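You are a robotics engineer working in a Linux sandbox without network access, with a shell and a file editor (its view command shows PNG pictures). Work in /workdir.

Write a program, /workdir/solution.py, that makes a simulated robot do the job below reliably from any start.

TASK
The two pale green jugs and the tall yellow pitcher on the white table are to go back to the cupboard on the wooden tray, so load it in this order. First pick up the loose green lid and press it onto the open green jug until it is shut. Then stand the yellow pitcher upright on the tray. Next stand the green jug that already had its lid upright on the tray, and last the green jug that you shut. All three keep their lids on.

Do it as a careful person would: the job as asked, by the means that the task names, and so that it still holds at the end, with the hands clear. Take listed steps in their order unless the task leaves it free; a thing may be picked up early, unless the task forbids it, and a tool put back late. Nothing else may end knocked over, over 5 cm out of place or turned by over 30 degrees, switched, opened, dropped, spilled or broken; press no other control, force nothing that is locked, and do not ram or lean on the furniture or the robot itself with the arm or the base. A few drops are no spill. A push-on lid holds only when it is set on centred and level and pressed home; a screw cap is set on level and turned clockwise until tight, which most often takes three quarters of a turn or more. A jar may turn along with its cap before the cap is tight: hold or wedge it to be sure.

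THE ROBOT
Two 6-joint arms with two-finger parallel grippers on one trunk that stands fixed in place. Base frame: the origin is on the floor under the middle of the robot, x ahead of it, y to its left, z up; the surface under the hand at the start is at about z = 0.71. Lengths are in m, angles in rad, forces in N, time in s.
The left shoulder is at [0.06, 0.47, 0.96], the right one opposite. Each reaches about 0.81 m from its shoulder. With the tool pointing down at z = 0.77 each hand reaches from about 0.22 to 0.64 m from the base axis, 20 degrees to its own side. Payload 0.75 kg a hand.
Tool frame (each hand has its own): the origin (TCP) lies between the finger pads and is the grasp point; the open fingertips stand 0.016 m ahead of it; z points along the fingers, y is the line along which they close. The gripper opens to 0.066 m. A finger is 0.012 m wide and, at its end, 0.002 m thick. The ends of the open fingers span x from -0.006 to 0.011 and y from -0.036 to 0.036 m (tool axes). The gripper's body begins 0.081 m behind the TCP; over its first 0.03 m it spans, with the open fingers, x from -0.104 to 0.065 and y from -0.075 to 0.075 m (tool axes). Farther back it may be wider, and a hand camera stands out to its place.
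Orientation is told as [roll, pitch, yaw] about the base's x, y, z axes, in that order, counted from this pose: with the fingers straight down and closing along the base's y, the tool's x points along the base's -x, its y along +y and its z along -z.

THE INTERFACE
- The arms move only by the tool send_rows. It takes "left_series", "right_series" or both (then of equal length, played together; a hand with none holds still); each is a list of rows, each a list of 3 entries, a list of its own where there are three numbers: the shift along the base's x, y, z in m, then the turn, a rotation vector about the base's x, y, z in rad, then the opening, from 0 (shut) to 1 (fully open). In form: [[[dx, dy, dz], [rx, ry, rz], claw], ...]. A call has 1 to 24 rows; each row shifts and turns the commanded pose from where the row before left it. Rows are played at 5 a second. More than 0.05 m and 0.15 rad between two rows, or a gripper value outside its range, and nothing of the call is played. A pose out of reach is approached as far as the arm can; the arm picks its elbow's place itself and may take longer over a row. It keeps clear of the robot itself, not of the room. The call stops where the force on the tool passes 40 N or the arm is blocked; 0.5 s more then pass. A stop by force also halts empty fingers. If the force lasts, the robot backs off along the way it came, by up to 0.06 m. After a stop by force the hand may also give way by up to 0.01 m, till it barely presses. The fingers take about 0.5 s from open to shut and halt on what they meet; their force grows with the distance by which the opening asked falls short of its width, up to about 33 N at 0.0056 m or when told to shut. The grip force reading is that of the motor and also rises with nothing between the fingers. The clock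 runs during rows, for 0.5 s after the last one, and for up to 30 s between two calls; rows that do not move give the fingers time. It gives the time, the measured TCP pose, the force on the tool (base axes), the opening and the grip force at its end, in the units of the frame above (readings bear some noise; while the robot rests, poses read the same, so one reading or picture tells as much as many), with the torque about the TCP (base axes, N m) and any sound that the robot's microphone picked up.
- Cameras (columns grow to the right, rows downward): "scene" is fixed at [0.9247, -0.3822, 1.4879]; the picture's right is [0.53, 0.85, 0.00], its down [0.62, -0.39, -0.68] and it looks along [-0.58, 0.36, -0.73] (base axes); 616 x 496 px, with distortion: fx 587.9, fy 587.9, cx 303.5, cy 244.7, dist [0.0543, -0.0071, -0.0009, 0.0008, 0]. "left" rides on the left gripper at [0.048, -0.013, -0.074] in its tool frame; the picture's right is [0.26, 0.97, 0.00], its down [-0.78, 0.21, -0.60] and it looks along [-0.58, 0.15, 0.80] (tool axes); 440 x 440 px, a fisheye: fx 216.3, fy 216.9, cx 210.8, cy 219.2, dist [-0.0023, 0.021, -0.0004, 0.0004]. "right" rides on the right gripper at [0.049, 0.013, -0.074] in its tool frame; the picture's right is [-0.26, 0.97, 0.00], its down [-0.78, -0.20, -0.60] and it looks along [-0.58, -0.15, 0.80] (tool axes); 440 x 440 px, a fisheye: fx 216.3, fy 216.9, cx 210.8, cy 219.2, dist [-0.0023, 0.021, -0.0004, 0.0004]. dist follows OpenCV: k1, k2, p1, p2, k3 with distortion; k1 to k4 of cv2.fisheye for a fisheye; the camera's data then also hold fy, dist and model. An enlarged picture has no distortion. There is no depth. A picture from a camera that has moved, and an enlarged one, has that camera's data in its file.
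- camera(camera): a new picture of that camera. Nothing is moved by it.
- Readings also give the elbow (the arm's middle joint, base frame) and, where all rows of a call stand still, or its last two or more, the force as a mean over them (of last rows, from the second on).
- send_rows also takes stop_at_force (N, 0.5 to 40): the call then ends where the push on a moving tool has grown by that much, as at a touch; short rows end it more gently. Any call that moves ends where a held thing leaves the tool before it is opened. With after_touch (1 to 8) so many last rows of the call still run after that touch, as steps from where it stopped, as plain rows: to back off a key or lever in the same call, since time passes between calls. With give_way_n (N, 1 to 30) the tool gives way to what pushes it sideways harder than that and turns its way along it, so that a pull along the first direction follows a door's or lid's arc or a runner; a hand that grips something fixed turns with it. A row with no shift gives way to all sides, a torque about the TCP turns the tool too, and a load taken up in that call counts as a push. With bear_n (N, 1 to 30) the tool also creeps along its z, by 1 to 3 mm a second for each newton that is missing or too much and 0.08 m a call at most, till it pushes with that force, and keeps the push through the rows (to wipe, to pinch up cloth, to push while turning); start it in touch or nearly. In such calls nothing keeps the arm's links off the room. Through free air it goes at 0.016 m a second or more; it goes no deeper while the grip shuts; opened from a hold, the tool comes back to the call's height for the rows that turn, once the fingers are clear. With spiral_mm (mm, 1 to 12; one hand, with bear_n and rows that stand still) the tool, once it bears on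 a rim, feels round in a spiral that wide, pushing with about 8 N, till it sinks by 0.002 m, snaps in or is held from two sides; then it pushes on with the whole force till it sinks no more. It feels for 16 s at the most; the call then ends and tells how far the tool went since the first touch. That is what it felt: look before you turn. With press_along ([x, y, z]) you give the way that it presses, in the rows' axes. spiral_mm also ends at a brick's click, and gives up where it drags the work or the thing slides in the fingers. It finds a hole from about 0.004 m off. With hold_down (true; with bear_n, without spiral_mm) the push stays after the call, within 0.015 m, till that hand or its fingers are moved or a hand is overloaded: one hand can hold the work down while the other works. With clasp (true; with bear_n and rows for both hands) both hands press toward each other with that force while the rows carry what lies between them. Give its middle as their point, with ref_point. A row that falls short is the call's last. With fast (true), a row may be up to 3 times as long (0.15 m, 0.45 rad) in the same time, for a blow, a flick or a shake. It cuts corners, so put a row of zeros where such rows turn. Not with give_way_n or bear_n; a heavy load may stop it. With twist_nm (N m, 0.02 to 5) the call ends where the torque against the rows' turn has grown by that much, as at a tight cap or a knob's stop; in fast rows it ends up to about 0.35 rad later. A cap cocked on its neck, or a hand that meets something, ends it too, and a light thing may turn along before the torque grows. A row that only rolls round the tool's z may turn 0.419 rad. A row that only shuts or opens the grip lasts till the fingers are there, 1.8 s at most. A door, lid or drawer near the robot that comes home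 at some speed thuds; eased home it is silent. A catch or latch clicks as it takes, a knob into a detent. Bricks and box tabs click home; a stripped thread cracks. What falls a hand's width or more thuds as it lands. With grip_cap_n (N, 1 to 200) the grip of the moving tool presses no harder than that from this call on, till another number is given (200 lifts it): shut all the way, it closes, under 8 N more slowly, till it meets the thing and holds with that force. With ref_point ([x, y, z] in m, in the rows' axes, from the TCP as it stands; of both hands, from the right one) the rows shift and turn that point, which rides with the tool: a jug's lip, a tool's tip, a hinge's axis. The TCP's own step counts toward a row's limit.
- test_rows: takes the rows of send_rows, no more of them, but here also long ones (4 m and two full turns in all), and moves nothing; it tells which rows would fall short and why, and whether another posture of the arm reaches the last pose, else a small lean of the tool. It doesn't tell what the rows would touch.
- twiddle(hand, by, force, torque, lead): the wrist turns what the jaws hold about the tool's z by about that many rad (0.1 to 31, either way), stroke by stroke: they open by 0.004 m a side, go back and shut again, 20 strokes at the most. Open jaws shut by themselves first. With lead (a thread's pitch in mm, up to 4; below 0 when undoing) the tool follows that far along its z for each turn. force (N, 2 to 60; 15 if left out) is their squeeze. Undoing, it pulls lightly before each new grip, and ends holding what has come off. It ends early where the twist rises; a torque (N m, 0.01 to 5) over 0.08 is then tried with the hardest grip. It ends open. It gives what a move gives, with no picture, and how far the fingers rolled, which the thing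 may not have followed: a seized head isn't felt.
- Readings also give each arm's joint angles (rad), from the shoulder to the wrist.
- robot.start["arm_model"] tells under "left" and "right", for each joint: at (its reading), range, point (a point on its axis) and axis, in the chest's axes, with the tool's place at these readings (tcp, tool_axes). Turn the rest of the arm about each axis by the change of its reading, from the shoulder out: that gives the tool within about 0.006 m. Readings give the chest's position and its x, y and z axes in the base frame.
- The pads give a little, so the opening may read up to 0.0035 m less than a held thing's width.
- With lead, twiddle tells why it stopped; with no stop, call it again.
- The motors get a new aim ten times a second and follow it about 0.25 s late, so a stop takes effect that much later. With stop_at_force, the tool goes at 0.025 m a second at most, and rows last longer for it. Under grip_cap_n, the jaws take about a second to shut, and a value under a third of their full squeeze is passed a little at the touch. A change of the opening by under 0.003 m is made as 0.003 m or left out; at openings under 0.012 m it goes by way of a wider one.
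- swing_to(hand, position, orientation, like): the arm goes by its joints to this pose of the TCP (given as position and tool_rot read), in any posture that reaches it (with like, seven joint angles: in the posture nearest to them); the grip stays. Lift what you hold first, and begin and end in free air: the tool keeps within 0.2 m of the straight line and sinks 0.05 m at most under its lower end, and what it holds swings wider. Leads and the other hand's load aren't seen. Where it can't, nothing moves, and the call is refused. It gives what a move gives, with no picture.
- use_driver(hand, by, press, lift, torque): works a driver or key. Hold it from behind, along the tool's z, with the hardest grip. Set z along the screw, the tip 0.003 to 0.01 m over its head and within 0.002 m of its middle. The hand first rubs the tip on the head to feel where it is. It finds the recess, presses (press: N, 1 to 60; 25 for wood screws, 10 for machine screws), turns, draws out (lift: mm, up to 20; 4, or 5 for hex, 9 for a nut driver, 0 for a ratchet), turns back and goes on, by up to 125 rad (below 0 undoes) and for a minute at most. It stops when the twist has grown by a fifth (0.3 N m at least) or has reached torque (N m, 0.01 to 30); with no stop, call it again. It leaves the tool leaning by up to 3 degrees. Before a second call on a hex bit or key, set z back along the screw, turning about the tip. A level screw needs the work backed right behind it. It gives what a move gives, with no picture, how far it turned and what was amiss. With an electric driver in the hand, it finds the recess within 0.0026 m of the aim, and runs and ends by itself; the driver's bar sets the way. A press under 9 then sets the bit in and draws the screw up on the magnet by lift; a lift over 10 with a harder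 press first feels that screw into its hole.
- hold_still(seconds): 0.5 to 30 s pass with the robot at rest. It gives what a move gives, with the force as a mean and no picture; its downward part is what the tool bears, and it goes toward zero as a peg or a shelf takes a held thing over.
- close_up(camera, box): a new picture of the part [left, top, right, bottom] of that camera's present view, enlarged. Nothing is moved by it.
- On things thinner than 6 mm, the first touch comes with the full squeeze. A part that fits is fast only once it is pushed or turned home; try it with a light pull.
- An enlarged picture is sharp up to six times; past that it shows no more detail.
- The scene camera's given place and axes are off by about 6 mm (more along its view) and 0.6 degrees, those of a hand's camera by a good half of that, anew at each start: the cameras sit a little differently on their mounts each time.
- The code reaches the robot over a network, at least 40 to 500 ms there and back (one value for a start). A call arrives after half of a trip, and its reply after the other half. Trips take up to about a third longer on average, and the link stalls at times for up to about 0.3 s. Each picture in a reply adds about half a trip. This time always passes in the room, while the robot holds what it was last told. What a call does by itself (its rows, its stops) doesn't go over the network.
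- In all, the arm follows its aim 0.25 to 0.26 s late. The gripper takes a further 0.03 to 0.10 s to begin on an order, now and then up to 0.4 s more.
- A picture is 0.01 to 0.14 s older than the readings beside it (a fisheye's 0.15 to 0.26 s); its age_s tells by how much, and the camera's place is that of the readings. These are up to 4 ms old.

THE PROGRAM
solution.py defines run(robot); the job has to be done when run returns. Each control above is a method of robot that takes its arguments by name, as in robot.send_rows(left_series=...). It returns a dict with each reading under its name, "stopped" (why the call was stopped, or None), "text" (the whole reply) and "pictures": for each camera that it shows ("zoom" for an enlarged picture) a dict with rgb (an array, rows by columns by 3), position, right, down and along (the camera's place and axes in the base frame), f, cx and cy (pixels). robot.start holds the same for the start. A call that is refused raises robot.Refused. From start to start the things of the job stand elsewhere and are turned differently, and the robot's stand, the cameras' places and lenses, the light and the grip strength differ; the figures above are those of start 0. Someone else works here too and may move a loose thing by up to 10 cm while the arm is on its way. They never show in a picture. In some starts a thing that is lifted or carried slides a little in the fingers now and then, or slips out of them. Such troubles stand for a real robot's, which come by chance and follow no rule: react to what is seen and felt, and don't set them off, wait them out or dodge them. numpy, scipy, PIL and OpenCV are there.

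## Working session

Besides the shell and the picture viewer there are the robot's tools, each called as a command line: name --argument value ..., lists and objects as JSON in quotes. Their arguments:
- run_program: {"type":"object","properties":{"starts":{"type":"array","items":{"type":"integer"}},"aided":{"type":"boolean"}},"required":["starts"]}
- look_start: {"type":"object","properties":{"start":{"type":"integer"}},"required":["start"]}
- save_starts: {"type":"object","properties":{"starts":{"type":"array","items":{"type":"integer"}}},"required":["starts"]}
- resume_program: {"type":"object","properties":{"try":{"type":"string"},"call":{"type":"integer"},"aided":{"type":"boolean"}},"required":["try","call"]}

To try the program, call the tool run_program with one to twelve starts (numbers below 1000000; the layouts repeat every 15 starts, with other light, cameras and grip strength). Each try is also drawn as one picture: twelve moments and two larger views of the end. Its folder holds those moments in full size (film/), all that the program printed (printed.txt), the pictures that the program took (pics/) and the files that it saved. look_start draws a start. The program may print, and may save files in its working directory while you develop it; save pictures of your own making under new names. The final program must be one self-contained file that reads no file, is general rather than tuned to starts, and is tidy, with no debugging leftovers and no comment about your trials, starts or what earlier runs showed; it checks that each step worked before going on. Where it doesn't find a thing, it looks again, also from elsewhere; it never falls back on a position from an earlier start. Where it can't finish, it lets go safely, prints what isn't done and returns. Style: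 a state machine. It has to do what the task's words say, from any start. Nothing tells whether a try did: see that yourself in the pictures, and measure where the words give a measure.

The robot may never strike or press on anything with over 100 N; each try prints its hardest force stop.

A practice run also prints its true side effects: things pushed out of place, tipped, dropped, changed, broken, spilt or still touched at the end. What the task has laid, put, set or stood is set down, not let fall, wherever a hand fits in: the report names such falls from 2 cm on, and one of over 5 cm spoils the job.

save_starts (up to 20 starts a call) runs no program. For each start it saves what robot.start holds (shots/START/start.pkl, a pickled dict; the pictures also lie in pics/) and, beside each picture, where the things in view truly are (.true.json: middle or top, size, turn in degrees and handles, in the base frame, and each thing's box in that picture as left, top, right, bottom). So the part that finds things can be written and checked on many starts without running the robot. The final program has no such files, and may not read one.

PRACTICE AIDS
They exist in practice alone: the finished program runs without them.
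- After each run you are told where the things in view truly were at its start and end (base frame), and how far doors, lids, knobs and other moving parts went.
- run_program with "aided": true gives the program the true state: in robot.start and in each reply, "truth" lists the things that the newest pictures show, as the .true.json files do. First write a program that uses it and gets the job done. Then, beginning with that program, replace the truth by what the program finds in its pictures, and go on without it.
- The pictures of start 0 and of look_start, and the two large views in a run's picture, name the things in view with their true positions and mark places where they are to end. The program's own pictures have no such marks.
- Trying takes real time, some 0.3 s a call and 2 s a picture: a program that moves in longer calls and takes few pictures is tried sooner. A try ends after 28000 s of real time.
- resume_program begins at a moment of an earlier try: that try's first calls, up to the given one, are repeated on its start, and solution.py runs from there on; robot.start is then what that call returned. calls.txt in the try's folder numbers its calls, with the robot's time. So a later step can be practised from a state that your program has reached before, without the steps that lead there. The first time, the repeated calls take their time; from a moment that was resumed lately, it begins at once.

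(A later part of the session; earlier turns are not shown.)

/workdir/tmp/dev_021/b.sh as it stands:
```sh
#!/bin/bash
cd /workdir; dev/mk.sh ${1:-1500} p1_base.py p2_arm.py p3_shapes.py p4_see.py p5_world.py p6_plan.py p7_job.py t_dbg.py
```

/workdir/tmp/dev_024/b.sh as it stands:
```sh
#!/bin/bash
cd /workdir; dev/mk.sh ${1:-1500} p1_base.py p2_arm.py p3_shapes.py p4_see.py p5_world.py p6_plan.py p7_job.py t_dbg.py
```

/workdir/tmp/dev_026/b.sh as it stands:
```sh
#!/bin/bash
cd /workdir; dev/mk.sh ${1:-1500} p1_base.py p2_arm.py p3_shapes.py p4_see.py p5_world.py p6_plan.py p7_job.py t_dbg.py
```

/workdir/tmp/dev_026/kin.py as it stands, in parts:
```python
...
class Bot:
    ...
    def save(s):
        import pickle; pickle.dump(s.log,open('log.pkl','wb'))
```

View /workdir/tmp/slip527269b.png

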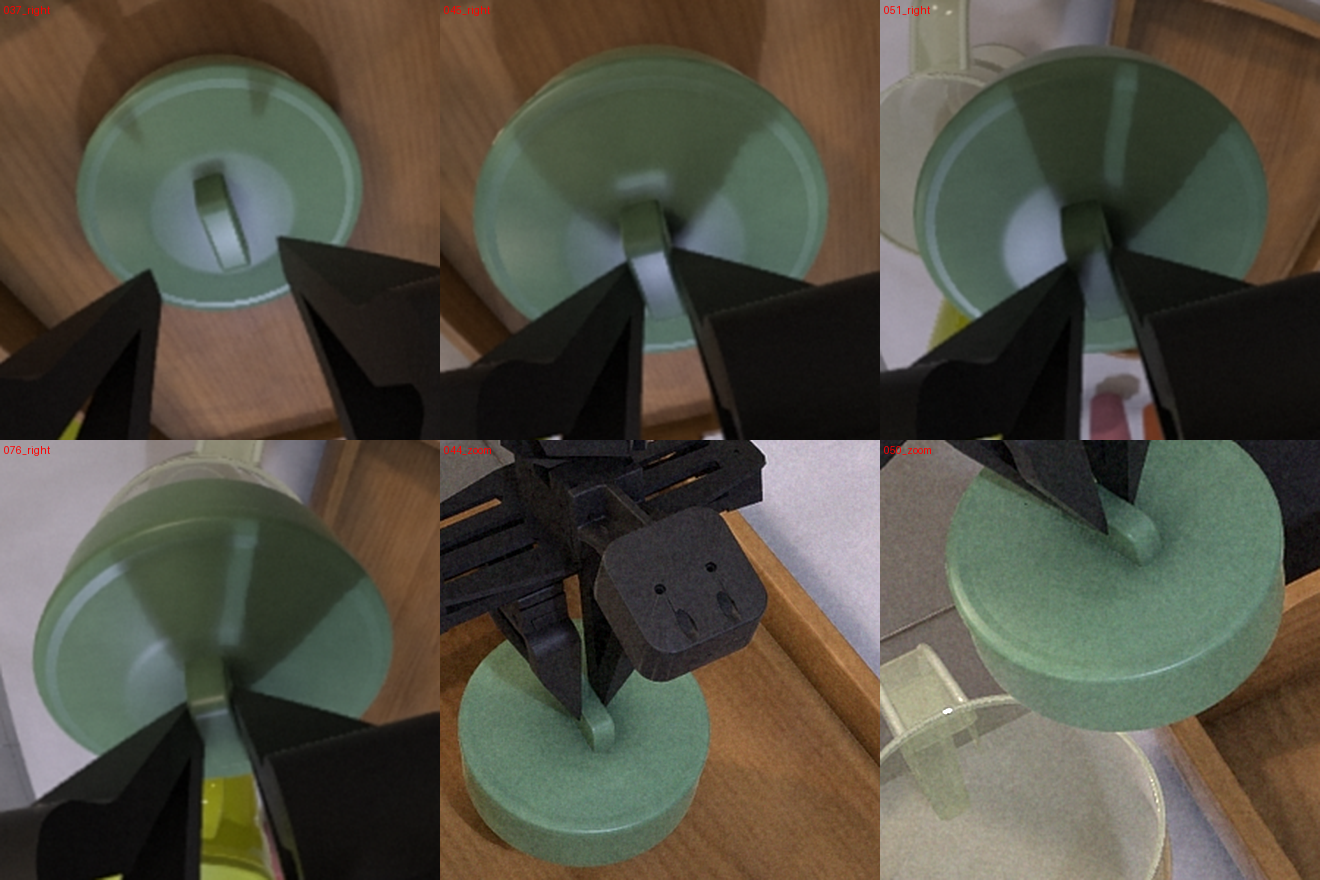

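run_program --starts '[310512,422233,538844,641145,759316,867407,970548,115054,226625,337761,448897,559913]'

```text
start 310512: the program ran to its end; ended at 347 s after 244 calls; force stops 0; side effects: none; picture: runs/028_start310512/film.png
truly, at the start (base frame, m): jug middle [0.43, -0.333, 0.797], turned -90.0 degrees; pitcher middle [0.639, -0.323, 0.826], turned -90.0 degrees; tray top [0.54, -0.103, 0.719], turned 0.0 degrees; jug middle [0.414, 0.158, 0.797], turned 8.0 degrees; jug lid middle [0.411, 0.177, 0.882], turned 8.0 degrees; pitcher lid middle [0.66, -0.323, 0.938], turned -90.0 degrees; jug lid middle [0.48, -0.103, 0.745], turned -90.0 degrees; wooden tray middle [0.54, -0.103, 0.741], turned 0.0 degrees
truly, at the end (base frame, m): jug middle [0.411, -0.17, 0.806], turned -59.0 degrees; pitcher middle [0.639, -0.146, 0.835], turned -76.0 degrees; jug middle [0.529, -0.052, 0.806], turned -9.0 degrees

start 422233: the program ran to its end; ended at 580 s after 351 calls; force stops 0; side effects: none; picture: runs/028_start422233/film.png
truly, at the start (base frame, m): jug middle [0.431, -0.298, 0.797], turned -90.0 degrees; pitcher middle [0.639, -0.288, 0.826], turned -90.0 degrees; tray top [0.54, -0.068, 0.719], turned 0.0 degrees; jug middle [0.393, 0.232, 0.797], turned -127.0 degrees; jug lid middle [0.409, 0.22, 0.882], turned -127.0 degrees; jug lid middle [0.48, -0.068, 0.745], turned -90.0 degrees; pitcher lid middle [0.66, -0.288, 0.938], turned -90.0 degrees; wooden tray middle [0.54, -0.068, 0.741], turned 0.0 degrees
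truly, at the end (base frame, m): jug middle [0.404, -0.131, 0.806], turned -75.0 degrees; pitcher middle [0.62, -0.115, 0.835], turned -76.0 degrees; tray top [0.54, -0.068, 0.719], turned 0.0 degrees; jug middle [0.508, 0.0, 0.806], turned -116.0 degrees

start 538844: the program ran to its end; ended at 376 s after 257 calls; force stops 0; side effects: none; picture: runs/028_start538844/film.png
truly, at the start (base frame, m): jug middle [0.381, -0.261, 0.797], turned -90.0 degrees; pitcher middle [0.589, -0.251, 0.826], turned -90.0 degrees; tray top [0.49, -0.031, 0.719], turned 0.0 degrees; jug middle [0.369, 0.238, 0.797], turned 46.0 degrees; pitcher lid middle [0.61, -0.251, 0.938], turned -90.0 degrees; jug lid middle [0.355, 0.252, 0.882], turned 46.0 degrees; jug lid middle [0.43, -0.031, 0.745], turned -90.0 degrees; wooden tray middle [0.49, -0.031, 0.741], turned 0.0 degrees
truly, at the end (base frame, m): jug middle [0.353, -0.096, 0.806], turned -75.0 degrees; pitcher middle [0.572, -0.08, 0.835], turned -63.0 degrees; tray top [0.49, -0.031, 0.719], turned 0.0 degrees; jug middle [0.488, 0.033, 0.806], turned 102.0 degrees

start 641145: the program ran to its end; ended at 470 s after 257 calls; force stops 0; side effects: none; picture: runs/028_start641145/film.png
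truly, at the start (base frame, m): jug middle [0.38, -0.235, 0.797], turned -90.0 degrees; pitcher middle [0.589, -0.225, 0.826], turned -90.0 degrees; tray top [0.49, -0.005, 0.719], turned 0.0 degrees; jug middle [0.35, 0.243, 0.797], turned 164.0 degrees; jug lid middle [0.344, 0.224, 0.882], turned 164.0 degrees; pitcher lid middle [0.61, -0.225, 0.938], turned -90.0 degrees; jug lid middle [0.43, -0.005, 0.745], turned -90.0 degrees; wooden tray middle [0.49, -0.005, 0.741], turned 0.0 degrees
truly, at the end (base frame, m): jug middle [0.352, -0.067, 0.806], turned -74.0 degrees; pitcher middle [0.592, -0.043, 0.835], turned -80.0 degrees; tray top [0.49, -0.005, 0.719], turned 0.0 degrees; jug middle [0.484, 0.062, 0.806], turned 108.0 degrees

start 759316: the program ran to its end; ended at 431 s after 281 calls; force stops 0; side effects: none; picture: runs/028_start759316/film.png
truly, at the start (base frame, m): jug middle [0.43, -0.374, 0.797], turned -90.0 degrees; pitcher middle [0.639, -0.364, 0.826], turned -90.0 degrees; tray top [0.54, -0.144, 0.719], turned 0.0 degrees; jug middle [0.402, 0.113, 0.797], turned 146.0 degrees; jug lid middle [0.391, 0.097, 0.882], turned 146.0 degrees; jug lid middle [0.48, -0.144, 0.745], turned -90.0 degrees; pitcher lid middle [0.66, -0.364, 0.938], turned -90.0 degrees; wooden tray middle [0.54, -0.144, 0.741], turned 0.0 degrees
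truly, at the end (base frame, m): jug middle [0.401, -0.209, 0.806], turned -76.0 degrees; pitcher middle [0.64, -0.191, 0.835], turned -74.0 degrees; tray top [0.54, -0.144, 0.719], turned 0.0 degrees; jug middle [0.519, -0.066, 0.806], turned 165.0 degrees

start 867407: the program ran to its end; ended at 381 s after 248 calls; force stops 0; side effects: none; picture: runs/028_start867407/film.png
truly, at the start (base frame, m): jug middle [0.338, -0.14, 0.797], turned -135.0 degrees; pitcher middle [0.493, -0.281, 0.826], turned -135.0 degrees; tray top [0.578, -0.055, 0.719], turned -45.0 degrees; jug middle [0.662, 0.242, 0.797], turned -34.0 degrees; pitcher lid middle [0.508, -0.296, 0.938], turned -135.0 degrees; jug lid middle [0.536, -0.013, 0.745], turned -135.0 degrees; wooden tray middle [0.578, -0.055, 0.741], turned -45.0 degrees; jug lid middle [0.672, 0.258, 0.882], turned -34.0 degrees
truly, at the end (base frame, m): jug middle [0.441, -0.001, 0.806], turned -123.0 degrees; pitcher middle [0.602, -0.156, 0.835], turned -76.0 degrees; tray top [0.578, -0.055, 0.719], turned -45.0 degrees; jug middle [0.599, -0.009, 0.806], turned -34.0 degrees

start 970548: the program ran to its end; ended at 456 s after 247 calls; force stops 0; side effects: none; picture: runs/028_start970548/film.png
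truly, at the start (base frame, m): jug middle [0.431, -0.272, 0.797], turned -90.0 degrees; pitcher middle [0.639, -0.262, 0.826], turned -90.0 degrees; tray top [0.54, -0.042, 0.719], turned 0.0 degrees; jug middle [0.391, 0.214, 0.797], turned -105.0 degrees; jug lid middle [0.41, 0.209, 0.882], turned -105.0 degrees; pitcher lid middle [0.66, -0.262, 0.938], turned -90.0 degrees; jug lid middle [0.48, -0.042, 0.745], turned -90.0 degrees; wooden tray middle [0.54, -0.042, 0.741], turned 0.0 degrees
truly, at the end (base frame, m): jug middle [0.403, -0.109, 0.806], turned -60.0 degrees; pitcher middle [0.62, -0.086, 0.835], turned -76.0 degrees; tray top [0.54, -0.042, 0.719], turned 0.0 degrees; jug middle [0.504, 0.027, 0.806], turned -104.0 degrees

start 115054: the program ran to its end; ended at 357 s after 250 calls; force stops 0; side effects: none; picture: runs/028_start115054/film.png
truly, at the start (base frame, m): jug middle [0.43, -0.328, 0.797], turned -90.0 degrees; pitcher middle [0.639, -0.318, 0.826], turned -90.0 degrees; tray top [0.54, -0.098, 0.719], turned 0.0 degrees; jug middle [0.402, 0.233, 0.797], turned -67.0 degrees; jug lid middle [0.42, 0.241, 0.882], turned -67.0 degrees; pitcher lid middle [0.66, -0.318, 0.938], turned -90.0 degrees; jug lid middle [0.48, -0.098, 0.745], turned -90.0 degrees; wooden tray middle [0.54, -0.098, 0.741], turned 0.0 degrees
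truly, at the end (base frame, m): jug middle [0.407, -0.163, 0.806], turned -60.0 degrees; pitcher middle [0.638, -0.142, 0.835], turned -77.0 degrees; tray top [0.54, -0.098, 0.719], turned 0.0 degrees; jug middle [0.522, -0.04, 0.806], turned -82.0 degrees

start 226625: the program ran to its end; ended at 417 s after 246 calls; force stops 0; side effects: none; picture: runs/028_start226625/film.png
truly, at the start (base frame, m): jug middle [0.431, -0.39, 0.797], turned -90.0 degrees; pitcher middle [0.639, -0.38, 0.826], turned -90.0 degrees; tray top [0.54, -0.16, 0.719], turned 0.0 degrees; jug middle [0.422, 0.143, 0.797], turned 143.0 degrees; jug lid middle [0.41, 0.127, 0.882], turned 143.0 degrees; jug lid middle [0.48, -0.16, 0.745], turned -90.0 degrees; wooden tray middle [0.54, -0.16, 0.741], turned 0.0 degrees; pitcher lid middle [0.66, -0.38, 0.938], turned -90.0 degrees
truly, at the end (base frame, m): jug middle [0.403, -0.223, 0.806], turned -76.0 degrees; pitcher middle [0.642, -0.202, 0.835], turned -79.0 degrees; tray top [0.54, -0.16, 0.719], turned 0.0 degrees; jug middle [0.528, -0.079, 0.806], turned 157.0 degrees; jug lid middle [0.422, -0.219, 0.891], turned -63.0 degrees

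start 337761: the program ran to its end; ended at 394 s after 242 calls; force stops 0; side effects: none; picture: runs/028_start337761/film.png
truly, at the start (base frame, m): jug middle [0.38, -0.237, 0.797], turned -90.0 degrees; pitcher middle [0.589, -0.227, 0.826], turned -90.0 degrees; tray top [0.49, -0.007, 0.719], turned 0.0 degrees; jug middle [0.322, 0.268, 0.797], turned 114.0 degrees; jug lid middle [0.304, 0.26, 0.882], turned 114.0 degrees; jug lid middle [0.43, -0.007, 0.745], turned -90.0 degrees; wooden tray middle [0.49, -0.007, 0.741], turned 0.0 degrees; pitcher lid middle [0.61, -0.227, 0.938], turned -90.0 degrees
truly, at the end (base frame, m): jug middle [0.354, -0.072, 0.806], turned -76.0 degrees; pitcher middle [0.572, -0.057, 0.835], turned -61.0 degrees; tray top [0.49, -0.007, 0.719], turned 0.0 degrees; jug middle [0.487, 0.061, 0.806], turned 114.0 degrees

start 448897: the program ran to its end; ended at 385 s after 255 calls; force stops 0; side effects: none; picture: runs/028_start448897/film.png
truly, at the start (base frame, m): jug middle [0.302, -0.095, 0.797], turned -135.0 degrees; pitcher middle [0.456, -0.235, 0.826], turned -135.0 degrees; tray top [0.542, -0.01, 0.719], turned -45.0 degrees; jug middle [0.611, 0.333, 0.797], turned 129.0 degrees; pitcher lid middle [0.471, -0.25, 0.938], turned -135.0 degrees; jug lid middle [0.499, 0.033, 0.745], turned -135.0 degrees; jug lid middle [0.596, 0.32, 0.882], turned 129.0 degrees; wooden tray middle [0.542, -0.01, 0.741], turned -45.0 degrees
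truly, at the end (base frame, m): jug middle [0.404, 0.045, 0.806], turned -124.0 degrees; pitcher middle [0.573, -0.107, 0.835], turned -76.0 degrees; tray top [0.542, -0.01, 0.719], turned -45.0 degrees; jug middle [0.584, 0.06, 0.806], turned 118.0 degrees

start 559913: the program ran to its end; ended at 381 s after 242 calls; force stops 0; side effects: none; picture: runs/028_start559913/film.png
truly, at the start (base frame, m): jug middle [0.43, -0.334, 0.797], turned -90.0 degrees; pitcher middle [0.639, -0.324, 0.826], turned -90.0 degrees; tray top [0.54, -0.104, 0.719], turned 0.0 degrees; jug middle [0.374, 0.235, 0.797], turned 159.0 degrees; jug lid middle [0.367, 0.217, 0.882], turned 159.0 degrees; pitcher lid middle [0.66, -0.324, 0.938], turned -90.0 degrees; jug lid middle [0.48, -0.104, 0.745], turned -90.0 degrees; wooden tray middle [0.54, -0.104, 0.741], turned 0.0 degrees
truly, at the end (base frame, m): jug middle [0.408, -0.173, 0.806], turned -64.0 degrees; pitcher middle [0.638, -0.149, 0.835], turned -76.0 degrees; tray top [0.54, -0.104, 0.719], turned 0.0 degrees; jug middle [0.521, -0.025, 0.806], turned 162.0 degrees
```

View /workdir/runs/028_start422233/film.png

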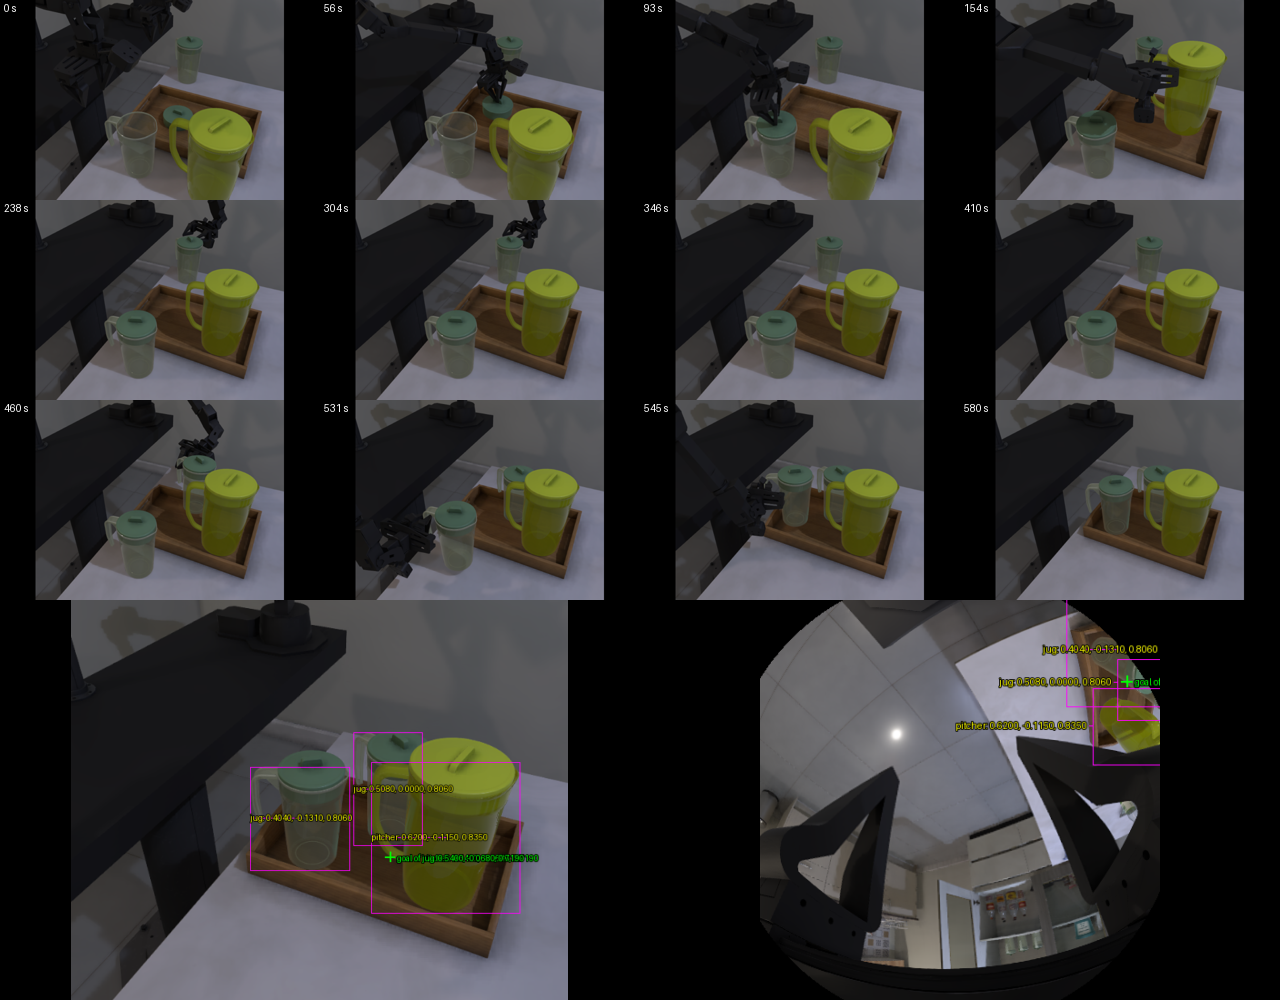

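```bash
cd /workdir/runs; for d in 028_start422233 028_start759316 027_start271516 028_start310512; do echo $d; python3 - $d <<'E'
import sys,itertools
L=[l.split() for l in open(sys.argv[1]+'/calls.txt') if l[0].isdigit()]
o=[]
for k,g in itertools.groupby(L,key=lambda l:'look' if l[3] in('camera','close_up') else l[3][:2]):
    g=list(g); o.append(f"{k[0]}{len(g)}" + (f"@{g[0][0]}/{float(g[0][1]):.0f}s" if len(g)>8 else ''))
print(' '.join(o))
E
done
```

```text
028_start422233
s2 s1 s1 s1 l6 s1 l1 s1 l1 s1 l3 s1 l3 s3 l3 s5 l3 s2 l3 s2 l3 s23@48/74s l3 s2 l1 s1 l3 s1 l3 s3 l3 s4 l3 s2 l3 s1 l3 s14@107/162s l3 s4 l1 s1 l3 s1 l3 s2 l5 s1 l1 s1 l3 s1 l3 s2 l5 s1 l1 s1 l3 s1 l3 s2 l5 s1 l1 s1 l3 s1 l3 s2 l5 s1 l1 s1 l3 s1 l3 s2 l6 s1 l1 s1 l2 s1 l1 s1 l2 s1 l1 s1 l2 s1 l1 s1 l2 s1 l1 s1 l2 s1 l1 s1 l3 s1 l3 s4 l3 s4 l3 s3 l3 s1 l3 s15@272/463s l3 s4 l1 s1 l3 s1 l3 s4 l3 s4 l3 s3 l3 s1 l3 s14@327/548s l3 s3 l5
028_start759316
s3 s1 s2 s1 l6 s1 l1 s2 l2 s1 l1 s2 l2 s1 l1 s1 l1 s1 l1 s1 l3 s1 l3 s6 l3 s14@49/86s l3 s2 l3 s8 l3 s23@82/124s l3 s2 l1 s1 l3 s1 l3 s3 l3 s5 l3 s2 l3 s1 l3 s15@142/215s l3 s5 l1 s1 s1 s1 l3 s1 l3 s4 l3 s4 l3 s3 l3 s1 l3 s15@200/306s l3 s2 s1 s3 l1 s1 l3 s1 l3 s4 l3 s4 l3 s3 l3 s1 l3 s14@257/397s l3 s3 l5
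027_start271516
s3 s1 s1 s1 l7 s1 l1 s1 l2 s1 l1 s1 l2 s1 l1 s1 l2 s1 l1 s2 l1 s1 l1 s1 l3 s1 l3 s2 l6 s1 l1 s1 l1 s1 l3 s1 l3 s4 l3 s4 l3 s2 l3 s11@83/157s l3 s22@97/171s l3 s2 l1 s1 l3 s1 l3 s3 l3 s4 l3 s2 l3 s1 l3 s14@155/265s l3 s5 l1 s1 s1 s1 l3 s1 l3 s4 l3 s4 l3 s3 l3 s1 l3 s13@212/366s l3 s2 s1 s2 l1 s2 l3 s1 l3 s4 l3 s4 l3 s3 l3 s1 l3 s14@267/466s l3 s3 l5
028_start310512
s2 s1 s1 s1 l6 s1 l1 s1 l1 s1 l3 s1 l3 s3 l3 s4 l3 s2 l3 s7 l3 s25@52/76s l3 s2 l1 s1 l3 s1 l3 s3 l3 s4 l3 s2 l3 s1 l3 s14@113/163s l3 s4 l1 s1 l3 s1 l3 s3 l3 s4 l3 s2 l3 s1 l3 s18@165/241s l3 s2 l1 s1 l3 s1 l3 s3 l3 s4 l3 s2 l3 s1 l3 s15@219/317s l3 s3 l5
```

```bash
cd /workdir; cp solution.py tmp/final_028.py; cp -r dev tmp/dev_028; dev/b.sh; cat dev/p5_world.py
```

```text
built

# ---------------------------------------------------------------- keeping track of the things

NAMES = {'pitcher': 'pitcher', 'tray': 'tray', 'lid': 'lid', 'lidded jug': 'shut jug', 'open jug': 'open jug'}
VESSELS = ['pitcher', 'lidded jug', 'open jug']  # in the order of loading
BLOCKS = ['scene', 'left', 'right', 'left lens', 'right lens', *NAMES]
SURE = 0.55  # share of an outline that has to lie on clear edges
STRAY = 0.1  # how far a thing that is missed may have been moved


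def block(name):
    return slice(6 * BLOCKS.index(name), 6 * BLOCKS.index(name) + 6)


def standing(shift, spin):
    """Standard deviations for a thing that stands upright on a known surface."""
    return np.array([shift, shift, 2e-4, 1e-3, 1e-3, spin])


class Thing:
    """A thing's shape and rough pose: in the base frame, or in the tool frame of the hand that carries it."""

    def __init__(self, shape, anchor, carrier=None):
        self.shape, self.anchor, self.carrier = shape, anchor, carrier
        self.confirmed = self.turn_known = True
        self.turn_votes = 0
        self.stray = 0.0  # how far from this pose it may be

    def miss(self):
        """Notes that the thing is not where it was, but probably near there."""
        self.confirmed, self.stray = False, STRAY


class World:
    """A Kalman filter over the things' poses, the joints' offsets and the cameras' mounting errors."""

    def __init__(self, link, arms):
        self.arms = arms
        self.shapes = dict(NAMES)
        self.things = {}
        self.focus = None  # the thing whose turn is checked anew in every picture
        self.strikes = dict.fromkeys(NAMES, 0)
        self.ruled_out = {}
        self.state = np.zeros(6 * len(BLOCKS))
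        self.cov = np.diag(np.r_[[0.008] * 3, [0.011] * 3, [0.035] * 12, ([0.004] * 3 + [0.006] * 3) * 2,
                                 np.ones(6 * len(NAMES))] ** 2)
        pictures = link.robot.start['pictures']
        self.mounts = {s: arm.read_pose.inverse() @ View(pictures[s]).given for s, arm in arms.items()}
        self.last_joints = {s: arm.joints for s, arm in arms.items()}

    def put(self, name, pose, sigma, carrier=None):
        known = self.things[name].turn_known if name in self.things else True
        self.things[name] = Thing(self.shapes[name], pose, carrier)
        self.things[name].turn_known = known
        at = block(name)
        self.state[at] = self.cov[at] = self.cov[:, at] = 0
        self.cov[at, at] = np.diag(sigma ** 2)

    def stand(self, name, sigma):
        """Takes a thing to stand upright on the surface under it."""
        pose = self.pose(name)
        self.put(name, Pose.upright(*pose.p[:2], self.floor(*pose.p[:2]), pose.yaw), sigma)

    def unclear(self):
        """The things whose place or turn is in doubt."""
        clear = [name for name, thing in self.things.items() if thing.confirmed and thing.turn_known]
        return [name for name in self.shapes if name not in clear]

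    def strike(self, name):
        """Counts a look that left a thing in doubt. Every fifth rules its place out as a false sighting, or back in."""
        self.strikes[name] += 1
        if self.strikes[name] % 5 == 0:
            self.ruled_out[name] = [self.pose(name).p] if name in self.things else []
            self.things.pop(name, None)

    def shut_jug(self):
        """From now on the loose lid is a part of the jug that was open."""
        del self.shapes['lid'], self.things['lid']
        self.shapes['open jug'] = self.things['open jug'].shape = 'shut jug'
        self.loosen('open jug', standing(0.003, 0.05))

    def loosen(self, name, sigma):
        self.cov[block(name), block(name)] += np.diag(np.square(sigma))

    def tool(self, side, state=None, view=None):
        """The true pose of a tool; a picture from its camera tells its reading at that moment."""
        arm = self.arms[side]
        offsets = (self.state if state is None else state)[..., block(side)]
        read = view.given @ self.mounts[side].inverse() if view and view.side == side else arm.read_pose
        q = np.delete(arm.reading('joint angles'), 2)
        return forward(side, q + offsets) @ forward(side, q).inverse() @ read

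    def camera(self, view, state):
        if view.side is None:
            return view.given.nudged(state[..., block('scene')])
        return self.tool(view.side, state, view) @ self.mounts[view.side].nudged(state[..., block(f'{view.side} lens')])

    def pose(self, name, state=None, view=None):
        state = self.state if state is None else state
        if name == 'fingers':
            return self.tool(view.side, state, view)
        thing, error = self.things[name], state[..., block(name)]
        if thing.carrier:
            return self.tool(thing.carrier, state, view) @ Pose().nudged(error) @ thing.anchor
        return thing.anchor.nudged(error)

    def grip(self, name):
        """The pose of a carried thing in the tool frame."""
        return Pose().nudged(self.state[block(name)]) @ self.things[name].anchor

    def in_tray(self, point, margin=0.0):
        """Whether a point lies over the tray, that far inside its edge."""
        return 'tray' in self.things and np.all(np.abs(self.pose('tray').inverse()(point)[:2]) < TRAY_HALF - margin)

    def floor(self, x, y):
        """The height of the surface at a place: the tray's floor or the table."""
        return TABLE_Z + TRAY_FLOOR * self.in_tray(np.array([x, y, TABLE_Z]))

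    def stage(self, view, state):
        """Sets the view's camera and what hides things from it, and returns the scene for this state."""
        view.camera = self.camera(view, state)
        scene = {}
        for name, thing in self.things.items():
            parts = [part for part in SHAPES[thing.shape] if thing.turn_known or not part.pointer]
            scene[name] = parts, self.pose(name, state, view)
        balls = [arm_balls(s, arm.joints, arm.opening) for s, arm in self.arms.items() if s != view.side]
        view.balls = np.vstack([b[0] for b in balls]), np.concatenate([b[1] for b in balls])
        if view.side:
            tool, opening = self.tool(view.side, state, view), self.arms[view.side].opening
            view.screens = [tool(part.vertices) for part in fingers(opening, True)]
            if opening > FULL_OPENING - 0.001:
                scene['fingers'] = fingers(opening), tool
        return scene

    def fit(self, view, names):
        """The state and covariance after matching the outlines of these things, and the support for each."""
        state, prior = self.state, np.linalg.inv(self.cov)
        information = prior
        for share in (1, 0.75, 0.5, 0.3, 0.15, 0.05):
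            scene = self.stage(view, state)
            probes = state + 1e-6 * np.eye(len(state))
            by_camera = self.camera(view, probes).offset_from(view.camera).T / 1e-6
            by_thing = {n: self.pose(n, probes, view).offset_from(scene[n][1]).T / 1e-6 for n in names if n in scene}

            def terms(outline, pose, match):
                points, miss, slope, sigma = edge_misses(view, outline, pose, match)
                rows = np.c_[slope, np.cross(points - pose.p, slope)] @ by_thing[outline.name] \
                    - np.c_[slope, np.cross(points - view.camera.p, slope)] @ by_camera
                return rows, miss, sigma

            matches, found = [], outlines(view, scene, names)
            for outline in (o for o in found if len(o.points)):
                pose = scene[outline.name][1]
                rows = terms(outline, pose, match_edges(view, outline, pose, 1))[0]
                doubt = np.sqrt(np.median(np.sum(rows @ self.cov * rows, 1)))
                reach = int(3 + share * min(3 * doubt, 30))
                matches.append((outline, reach, match_edges(view, outline, pose, reach)))
            for narrowing in (1, 0.5, 0.25):
                view.camera = self.camera(view, state)
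                poses = {n: self.pose(n, state, view) for n in by_thing}
                information, gradient, hits = prior.copy(), prior @ (state - self.state), {}
                for outline, reach, match in matches:
                    rows, miss, sigma = terms(outline, poses[outline.name], match)
                    weight = (match[2] / (1 + (miss / (narrowing * reach + sigma)) ** 2) / sigma) ** 2
                    weight *= min(1, 25 / len(miss))
                    # A whole outline may look a little too large or shifted; such errors do not average out.
                    common = np.c_[0.7 * sigma, 0.25 * match[1]]
                    spread = np.diag(1 / (weight + 1e-9)) + common @ common.T
                    weighted = np.linalg.solve(spread, rows).T
                    information += weighted @ rows
                    gradient += weighted @ miss
                    hits[outline] = np.sum(np.minimum(match[2] / 0.6, 1) * (np.abs(miss) < 0.5 + 2 * sigma))
                state = state - np.linalg.solve(information, gradient)
        return state, np.linalg.inv(information), {o.name: support(o.name, found, hits) for o in hits}

    def adopt(self, state, cov):
        self.state, self.cov = state, (cov + cov.T) / 2
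        for side, arm in self.arms.items():
            arm.offsets = state[block(side)]

    def absorb(self, view):
        """Learns from a picture. Returns the things that it confirms, where they were or near there."""
        for side, arm in self.arms.items():
            self.loosen(side, np.full(6, 0.0003 + 0.003 * np.sqrt(min(1, norm(arm.joints - self.last_joints[side])))))
            self.last_joints[side] = arm.joints
        self.loosen('scene', np.full(6, 3e-4))
        for name, thing in self.things.items():
            self.loosen(name, [0.001] * 3 + [0.01] * 3 if thing.carrier else [3e-4, 3e-4, 0, 0, 0, 0.005])
        names = [*self.things, 'fingers']
        state, cov, votes = self.fit(view, names)
        missed = [n for n, (share, size) in votes.items() if share < SURE]
        if missed:
            state, cov, _ = self.fit(view, [n for n in names if n not in missed])
        self.adopt(state, cov)
        seen = {n for n, (share, size) in votes.items() if share >= SURE and size >= 0.3}
        for name in self.shapes:
            thing, (share, size) = self.things.get(name), votes.get(name, (1, 0))
            if name not in seen and (not thing or thing.stray or share < SURE and size >= 0.25):
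                if self.trace_slide(view, name) if thing and thing.carrier else self.search(view, name):
                    seen.add(name)
                elif thing and not thing.carrier and share < (0.15 if view.side else 0.4) and size >= 0.5:
                    thing.miss()
            if name in seen:
                thing = self.things[name]
                thing.confirmed, thing.stray = True, 0.0
                if not thing.carrier and (name == self.focus or not thing.turn_known):
                    self.find_turn(view, name)
        return seen

    def trace_slide(self, view, name):
        """Looks for a carried thing that has slid in the fingers."""
        cov = self.cov.copy()
        self.loosen(name, [0.012] * 3 + [0.15] * 3)
        state, wider_cov, votes = self.fit(view, [name])
        found = votes.get(name, (0, 0))[0] >= SURE + 0.1
        self.adopt(*((state, wider_cov) if found else (self.state, cov)))
        return found

    def search(self, view, name):
        """Looks for a thing all over the picture, or near its last place if it has one."""
        shape, before = self.shapes[name], self.things.get(name)
        last = self.pose(name) if before else None
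        others = [self.pose(n).p for n, t in self.things.items() if n not in (name, 'tray') and not t.carrier]

        def allowed(ground):
            free = np.all([norm((ground - p)[..., :2]) > 0.085 for p in others], 0)
            return free & (norm((ground - last.p)[..., :2]) < 0.06 + STRAY) if before else free

        self.stage(view, self.state)
        if name == 'tray':
            places = [place for place in [tray_candidate(view)] if place]
        else:
            places = [(*xy, last.yaw if before else 0) for xy in disc_candidates(view, shape, TABLE_Z + 0.004, allowed)]
        saved, options = (self.state.copy(), self.cov.copy()), []
        for x, y, yaw in places:
            z = TABLE_Z if name == 'tray' else self.floor(x, y)
            self.put(name, Pose.upright(x, y, z, yaw), standing(0.012, 0.06))
            self.things[name].turn_known = name == 'tray'
            state, cov, votes = self.fit(view, [name])
            share, size = votes.get(name, (0, 0))
            fresh = all(norm(self.pose(name, state).p - p) > 0.03 for p in self.ruled_out.get(name, []))
            if fresh and share >= (0.8 if SHAPES[shape][0].cue == 'green' else 0.6) and size >= 0.4:
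                options.append((share + 0.2 * size, self.things[name], state, cov))
        self.state, self.cov = saved
        self.things.pop(name, None)
        if options:
            _, self.things[name], state, cov = max(options, key=lambda option: option[0])
            self.adopt(state, cov)
        elif before:
            self.things[name] = before
        return bool(options)

    def find_turn(self, view, name):
        """Gathers votes for the direction of a handle or rib and settles on one that stands out."""
        thing = self.things[name]
        period = np.pi if name == 'lid' else 2 * np.pi
        yaws = np.linspace(0, period, 36 if name == 'lid' else 90, endpoint=False)
        scene = self.stage(view, self.state)
        pose = scene[name][1]
        scene[name] = SHAPES[thing.shape], pose
        if name == 'lid' and view.focal[0] / norm(pose.p - view.camera.p) < 900:
            return
        thing.turn_votes = (0 if thing.turn_known else thing.turn_votes) + turn_scores(view, scene, name, yaws)
        best = np.argmax(thing.turn_votes)
        rival = thing.turn_votes[np.abs(wrap(yaws - yaws[best], period)) > 0.5].max()
        if thing.turn_votes[best] > max(rival, 0) + (0.015 if name == 'lid' else 0.03):
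            thing.anchor = Pose(thing.anchor.p, rot_z(wrap(yaws[best] - pose.yaw, period)) @ thing.anchor.R)
            thing.turn_known = True
            self.loosen(name, standing(0, 0.06))
            self.adopt(*self.fit(view, [name])[:2])


def support(name, found, hits):
    """The share of a thing's visible outline that lies on clear edges, and the share of it that is in view."""
    hit, shown, hidden = np.sum([np.array([hits.get(o, 0), len(o.points), o.hidden])
                                 * (0.3 if o.part.cue in ('tint', 'shade') else 1) for o in found if o.name == name], 0)
    return hit / shown, shown / (shown + hidden)
```

run_program --starts '[422233,271516,759316]' --aided true

```text
start 422233: the program ran to its end; ended at 354 s after 239 calls; force stops 0; side effects: none; picture: runs/029_start422233/film.png
truly, at the start (base frame, m): jug middle [0.431, -0.298, 0.797], turned -90.0 degrees; pitcher middle [0.639, -0.288, 0.826], turned -90.0 degrees; tray top [0.54, -0.068, 0.719], turned 0.0 degrees; jug middle [0.393, 0.232, 0.797], turned -127.0 degrees; jug lid middle [0.409, 0.22, 0.882], turned -127.0 degrees; jug lid middle [0.48, -0.068, 0.745], turned -90.0 degrees; pitcher lid middle [0.66, -0.288, 0.938], turned -90.0 degrees; wooden tray middle [0.54, -0.068, 0.741], turned 0.0 degrees
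truly, at the end (base frame, m): jug middle [0.403, -0.132, 0.806], turned -75.0 degrees; pitcher middle [0.645, -0.117, 0.835], turned -77.0 degrees; tray top [0.54, -0.068, 0.719], turned 0.0 degrees; jug middle [0.505, -0.001, 0.806], turned -116.0 degrees

start 271516: the program ran to its end; ended at 493 s after 288 calls; force stops 0; side effects: none; picture: runs/029_start271516/film.png
truly, at the start (base frame, m): jug middle [0.431, -0.374, 0.797], turned -90.0 degrees; pitcher middle [0.639, -0.364, 0.826], turned -90.0 degrees; tray top [0.54, -0.144, 0.719], turned 0.0 degrees; jug middle [0.402, 0.113, 0.797], turned 146.0 degrees; jug lid middle [0.391, 0.097, 0.882], turned 146.0 degrees; jug lid middle [0.48, -0.144, 0.745], turned -90.0 degrees; pitcher lid middle [0.66, -0.364, 0.938], turned -90.0 degrees; wooden tray middle [0.54, -0.144, 0.741], turned 0.0 degrees
truly, at the end (base frame, m): jug middle [0.408, -0.209, 0.806], turned -64.0 degrees; pitcher middle [0.623, -0.197, 0.835], turned -50.0 degrees; tray top [0.54, -0.144, 0.719], turned 0.0 degrees; jug middle [0.523, -0.066, 0.806], turned 167.0 degrees

start 759316: the program ran to its end; ended at 467 s after 307 calls; force stops 0; side effects: none; picture: runs/029_start759316/film.png
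truly, at the start (base frame, m): jug middle [0.43, -0.374, 0.797], turned -90.0 degrees; pitcher middle [0.639, -0.364, 0.826], turned -90.0 degrees; tray top [0.54, -0.144, 0.719], turned 0.0 degrees; jug middle [0.402, 0.113, 0.797], turned 146.0 degrees; jug lid middle [0.391, 0.097, 0.882], turned 146.0 degrees; jug lid middle [0.48, -0.144, 0.745], turned -90.0 degrees; pitcher lid middle [0.66, -0.364, 0.938], turned -90.0 degrees; wooden tray middle [0.54, -0.144, 0.741], turned 0.0 degrees
truly, at the end (base frame, m): jug middle [0.402, -0.209, 0.806], turned -75.0 degrees; pitcher middle [0.64, -0.17, 0.835], turned -74.0 degrees; tray top [0.54, -0.144, 0.719], turned 0.0 degrees; jug middle [0.518, -0.064, 0.806], turned 167.0 degrees; jug lid middle [0.421, -0.204, 0.891], turned 119.0 degrees
take: something was moved
```

```bash
cd /workdir/runs; grep -n -B14 -A8 "something was moved" 029_start759316/log.txt | cut -c1-200; echo; sed -n 1,45p 029_start271516/log.txt | cut -c1-170; ls 028_start422233/pics | grep png | sed -n 38,75p | tr '\n' ' '
```

```text
19-  o013 right 0.8s +P(7.1 5.9 1) +L(4.0 6.2 -6) -J +O(7.3 5.1 1) +T(0.7 3.8 0)
20-  o014 right 0.4s +P(5.1 2.7 1) +L(4.1 3.9 -5) -J -O +T(1.9 2.2 -0)
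21-REACH lid call 31 t 62 w 0.0660
22-   grasp right 1 lean 15 d skew 0 rib v 1.0
23-  o015 scene 0.5s +P(5.2 2.6 1) +L(3.4 3.4 -5) +J(7.3 1.0 1) +O(5.4 3.3 0) +T(2.9 2.0 -0)
24-  o016 scene 0.9s -P +L(3.1 3.8 -5) -J -O -T
25-  o017 right 0.8s -P +L(3.8 2.6 -6) -J +O(4.8 2.8 0) +T(2.8 2.5 0)
26-  o018 scene 0.5s +P(5.6 2.3 1) +L(3.2 2.4 -6) +J(7.6 0.2 1) +O(4.9 2.9 0) +T(3.2 1.9 -0)
27-  o019 scene 0.6s -P +L(2.9 2.9 -6) -J -O +T(3.6 1.5 -0)
28-  o020 right 0.8s +P(6.3 2.6 1) +L(3.9 2.7 -4) -J -O +T(4.0 2.1 -0)
29-TAKE lid call 39 t 70 w 0.0660
30-  o021 scene 0.4s +P(6.3 2.6 1) +L(3.6 2.5 -4) +J(8.1 0.3 1) +O(5.2 3.1 0) +T(4.1 1.9 -0)
31-  o022 scene 0.7s -P +L(3.3 2.9 -6) -J -O +T(4.8 1.6 -0)
32-  o023 right 1.3s -P -J -O -T +L?(0.3 3.2 -6)
33:take: something was moved
34-RECOVER lid call 46 t 78 w 0.0340
35-  o024 scene 0.4s +P(6.0 2.6 1) +J(7.5 0.6 1) +O(5.4 3.2 0) +T(4.5 1.7 -0) +L?(3.1 2.3 -7)
36-  o025 scene 0.7s -P -J -O +T(4.6 1.9 -0) +L(4.6 2.4 -6)
37-  o026 right 0.4s -P -J -O +T(4.5 2.1 -0) +L(4.5 2.2 -7)
38-SURVEY lid call 51 t 86 w 0.0439
39-  o027 scene 0.4s +P(5.7 2.7 1) +J(7.0 1.0 1) +O(5.4 3.3 0) +T +L
40-  o028 scene 0.7s +P(5.6 2.8 1) -J +O(5.3 3.0 0) -T +L
41-  o029 scene 0.3s -P +J(6.7 1.6 1) -O -T -L

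START None call 0 t 0 
SURVEY None call 6 t 17 
  o000 scene 2.9s +P?(6.5 2.9 180) +L? +J(12.1 -0.4 2) +O?(7.9 4.2 -180)
  o001 scene 1.9s +P(7.2 3.9 -1) +L -J +O?(8.2 5.2 -179)
  o002 scene 0.3s +P(7.2 3.9 -1) +L -J -O?
  o003 scene 0.3s -P -L +J(11.0 0.9 2) -O?
  o004 scene 1.1s +P(6.8 4.4 -1) +L -J +O(7.7 5.5 -1)
  o005 scene 0.4s +P(6.8 4.2 -1) +L +J(10.9 0.9 2) +O(7.5 5.5 -1)
  o006 scene 0.4s +P(6.7 4.2 -1) +L +J(10.9 0.7 2) +O(7.4 5.4 -1)
  o007 right 0.5s +P(-1.1 -0.4 -0) +L(-4.0 0.9 -4) +J(0.4 -4.7 2) +O(-0.4 -0.2 -0)
  o008 scene 0.4s +P(-1.3 -0.7 -0) +L +J(0.5 -4.9 2) +O(-0.7 -0.5 -1)
  o009 scene 0.3s -P -L +J(0.3 -4.4 2) -O
  o010 left 0.6s -P +L +J(-2.4 -0.5 2) -O
  o011 scene 0.4s +P(-3.1 2.6 -0) +L +J(-2.6 -0.6 2) +O(-2.7 2.5 -1)
  o012 scene 0.4s +P(-3.1 2.5 -0) +L +J(-2.8 -0.6 2) +O(-2.7 2.5 -1)
  o013 right 0.4s +P(-1.9 1.4 0) +L(-6.6 1.9 -4) -J -O
  o014 scene 0.4s +P(-1.9 1.3 0) +L +J(-2.8 -2.9 2) +O(-1.3 0.5 -1)
  o015 scene 0.3s -P +L +J(-2.7 -2.8 2) -O
  o016 left 0.4s -P -L -J -O +T
CHOOSE None call 30 t 65 w 0.0660
STUDY lid call 30 t 65 w 0.0660
   grasp right 1 lean 15 d skew 0 rib v 1.0
  o017 right 0.8s +P(-0.9 4.3 0) +L(-4.4 5.5 -4) -J +O(-0.4 3.1 -0) +T(-12.0 7.7 2)
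  o018 right 0.4s -P +L(-0.2 5.7 -4) -J -O +T(-6.2 5.3 0)
REACH lid call 35 t 77 w 0.0660
   grasp right 1 lean 15 d skew 0 rib v 1.0
  o019 scene 0.5s +P(2.2 4.3 0) +L(-0.8 5.1 -4) +J(1.5 1.0 2) +O(2.5 3.8 -0) +T(-3.5 4.4 0)
  o020 scene 0.9s +P(2.4 4.4 -0) +L(-1.3 5.2 -2) -J -O -T
  o021 right 0.7s -P +L(-0.8 4.3 -4) -J +O(1.1 3.2 -1) +T(-2.9 4.6 1)
  o022 scene 0.4s +P(2.2 3.8 -0) +L(-1.2 4.1 -4) +J(1.8 0.4 2) +O(1.4 3.2 -1) +T(-1.9 4.0 0)
  o023 scene 0.9s +P(2.2 3.8 -0) +L(-1.4 4.3 -3) -J -O -T
  o024 right 2.1s +L(0.6 4.3 -5) -J -O +T(-0.6 4.5 1) +P?(114.8 -59.2 0)
REACH lid call 43 t 86 w 0.0660
SURVEY lid call 43 t 86 w 0.0660
  o025 scene 1.9s +L +J(3.8 0.1 2) +O(3.9 3.1 -1) +T +P?(4.0 3.7 -0)
  o026 scene 1.8s +L -J -O +P(4.0 3.7 -1) -T
  o027 scene 0.3s -L +J(3.4 0.6 2) -O -P -T
  o028 scene 0.6s +L -J +O(3.9 3.2 -0) +P(3.8 3.8 -1) +T
  o029 scene 0.4s +L +J(3.0 0.9 2) +O(3.9 3.2 -0) +P(3.9 3.7 -0) +T
  o030 scene 0.9s +L -J +O(3.9 3.2 -0) +P(3.9 3.8 -0) -T
CHOOSE lid call 51 t 97 
STUDY lid call 51 t 97 
   grasp right 1 lean 15 d skew 0 rib v 1.0
  o031 right 0.5s +L(0.9 4.0 -3) -J +O(3.9 3.0 -0) +P(4.0 3.8 -0) +T(2.0 2.7 0)
  o032 right 0.5s +L(2.3 3.3 -2) -J -O +P(4.2 3.3 -0) +T(2.3 2.5 0)
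099_zoom.png 100_right.png 105_scene.png 106_zoom.png 107_right.png 113_scene.png 114_zoom.png 115_right.png 119_scene.png 120_zoom.png 121_right.png 123_scene.png 124_zoom.png 125_right.png 142_scene.png 143_zoom.png 144_right.png 150_left.png 153_scene.png 154_zoom.png 155_left.png 157_scene.png 158_zoom.png 159_left.png 162_scene.png 163_zoom.png 164_zoom.png 165_zoom.png 166_zoom.png 168_left.png 171_scene.png 172_zoom.png 173_left.png 175_scene.png 176_zoom.png 177_left.png 180_scene.png 181_zoom.png 
```

```bash
cd /workdir/runs; python3 - <<'E'
from PIL import Image, ImageDraw
names=['028_start422233/pics/155_left.png','028_start422233/pics/157_scene.png','028_start422233/pics/158_zoom.png','028_start422233/pics/159_left.png','029_start759316/o023.jpg','029_start271516/o024.jpg']
W=440
im=Image.new('RGB',(W*3,W*2))
for i,n in enumerate(names):
    a=Image.open(n).convert('RGB'); a.thumbnail((W,W))
    if 'scene' in n or 'zoom' in n: a=a.point(lambda v:min(255,int(v*1.6)))
    ImageDraw.Draw(a).text((4,4),n[4:],fill=(255,0,0))
    im.paste(a,((i%3)*W,(i//3)*W))
im.save('/workdir/tmp/m.png')
E
ls 028_start422233/pics | grep png | sed -n 75,150p | tr '\n' ' '; cat /workdir/dev/rp.py
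```

```text
181_zoom.png 182_zoom.png 183_zoom.png 184_zoom.png 186_left.png 189_scene.png 190_zoom.png 191_left.png 193_scene.png 194_zoom.png 195_left.png 198_scene.png 199_zoom.png 200_zoom.png 201_zoom.png 202_zoom.png 204_left.png 207_scene.png 208_zoom.png 209_left.png 211_scene.png 212_zoom.png 213_left.png 216_scene.png 217_zoom.png 218_zoom.png 219_zoom.png 220_zoom.png 222_left.png 224_scene.png 225_zoom.png 226_left.png 228_scene.png 229_zoom.png 230_left.png 233_scene.png 234_zoom.png 235_zoom.png 236_zoom.png 237_scene.png 238_zoom.png 240_right.png 242_scene.png 243_zoom.png 245_left.png 247_scene.png 248_zoom.png 250_right.png 252_scene.png 253_zoom.png 255_left.png 257_scene.png 258_zoom.png 260_right.png 262_scene.png 263_zoom.png 265_left.png 267_scene.png 268_zoom.png 269_left.png 271_scene.png 272_zoom.png 273_left.png 278_scene.png 279_zoom.png 280_left.png 285_scene.png 286_zoom.png 287_left.png 291_scene.png 292_zoom.png 293_left.png 295_scene.png 296_zoom.png 297_left.png 313_scene.png # restores logged moments
from lab import *
use('p1_base.py','p2_arm.py','p3_shapes.py','p4_see.py','p5_world.py','p6_plan.py','p7_job.py')
class FakeRobot:
    def __init__(s,start): s.start=start
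def load(d): return pickle.load(open('/workdir/runs/'+d+'/log.pkl','rb'))
def picture(s):
    p=dict(s['pic']); p['rgb']=cv2.imdecode(p['rgb'],1); return p
def restore(s):
    link=Link(FakeRobot(s['readings'])); arms={k:Arm(link,k) for k in MIRROR}
    w=World.__new__(World); w.link,w.arms=link,arms; w.shapes=dict(s['shapes']); w.things={}; w.focus=s.get('focus'); w.strikes=dict.fromkeys(NAMES,0); w.ruled_out={}
    for n,t in s['things'].items():
        th=Thing(t['shape'],None); th.__dict__.update(t); th.anchor=Pose(*t['anchor']); w.things[n]=th
    w.mounts={k:Pose(*m) for k,m in s['mounts'].items()}; w.last_joints=dict(s['last']); w.adopt(s['state'].copy(),s['cov'].copy())
    return w,View(picture(s),s['side'])
Pose.tilt=property(lambda s:np.arccos(np.clip(s.R[...,2,2],-1,1)))
def true_pose(w,name,truth):
    kind={'tray':'wooden tray','lid':'jug lid','pitcher':'pitcher'}.get(name,'jug'); p=w.pose(name); best=None
    for t in truth:
        if t['name']!=kind: continue
        y=np.radians(t['yaw']-(0 if name=='tray' else 90)); c=np.array(t['centre'],float)
        c[:2]-={'pitcher':0.021,'jug':0.0195}.get(kind,0)*np.array([np.cos(y),np.sin(y)]); c[2]-={'pitcher':0.116,'jug':0.0865,'jug lid':0.026,'wooden tray':0.031}[kind]
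        if norm(c-p.p)<0.13 and(best is None or norm(c-p.p)<norm(best[0]-p.p)): best=(c,y,t.get('tilt',0))
    return best
def overlay(w,v,gain=1.5,scale=1,balls=False):
    sc=w.stage(v,w.state); im=cv2.resize(np.clip(v.rgb*gain,0,255).astype(np.uint8),None,fx=scale,fy=scale,interpolation=cv2.INTER_CUBIC)
    for o in outlines(v,sc,list(sc)):
        for p in v.project(sc[o.name][1](o.points)): cv2.circle(im,tuple(np.round(((p+.5)*scale-.5)*16).astype(int)),12,(255,0,0) if o.part.cue!='tint' else (0,0,255),-1,cv2.LINE_AA,4)
    if balls:
        for c,r in zip(*v.balls): cv2.circle(im,tuple(np.round(v.project(c)*scale).astype(int)),int(r*v.focal[0]/norm(c-v.camera.p)*scale),(0,200,255),1,cv2.LINE_AA)
    return im
def line(w,seen,truth):
    o=[]
    for n in w.things:
        t=true_pose(w,n,truth); p=w.pose(n); s=('+' if n in seen else '-')+{'lidded jug':'J','open jug':'O','lid':'L','tray':'T','pitcher':'P'}[n]+('' if w.things[n].turn_known else '?')
        if t is not None and (n in seen or w.things[n].carrier):
            d=(p.p-t[0])*1000; s+='(%.1f %.1f%s %.0f)'%(d[0],d[1],' z%.1f t%.1f/%.1f'%(d[2],np.degrees(p.tilt),t[2]) if w.things[n].carrier else '',np.degrees(wrap(p.yaw-t[1],np.pi if n in('lid','tray') else 2*np.pi)))
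        o.append(s)
    return ' '.join(o)
```

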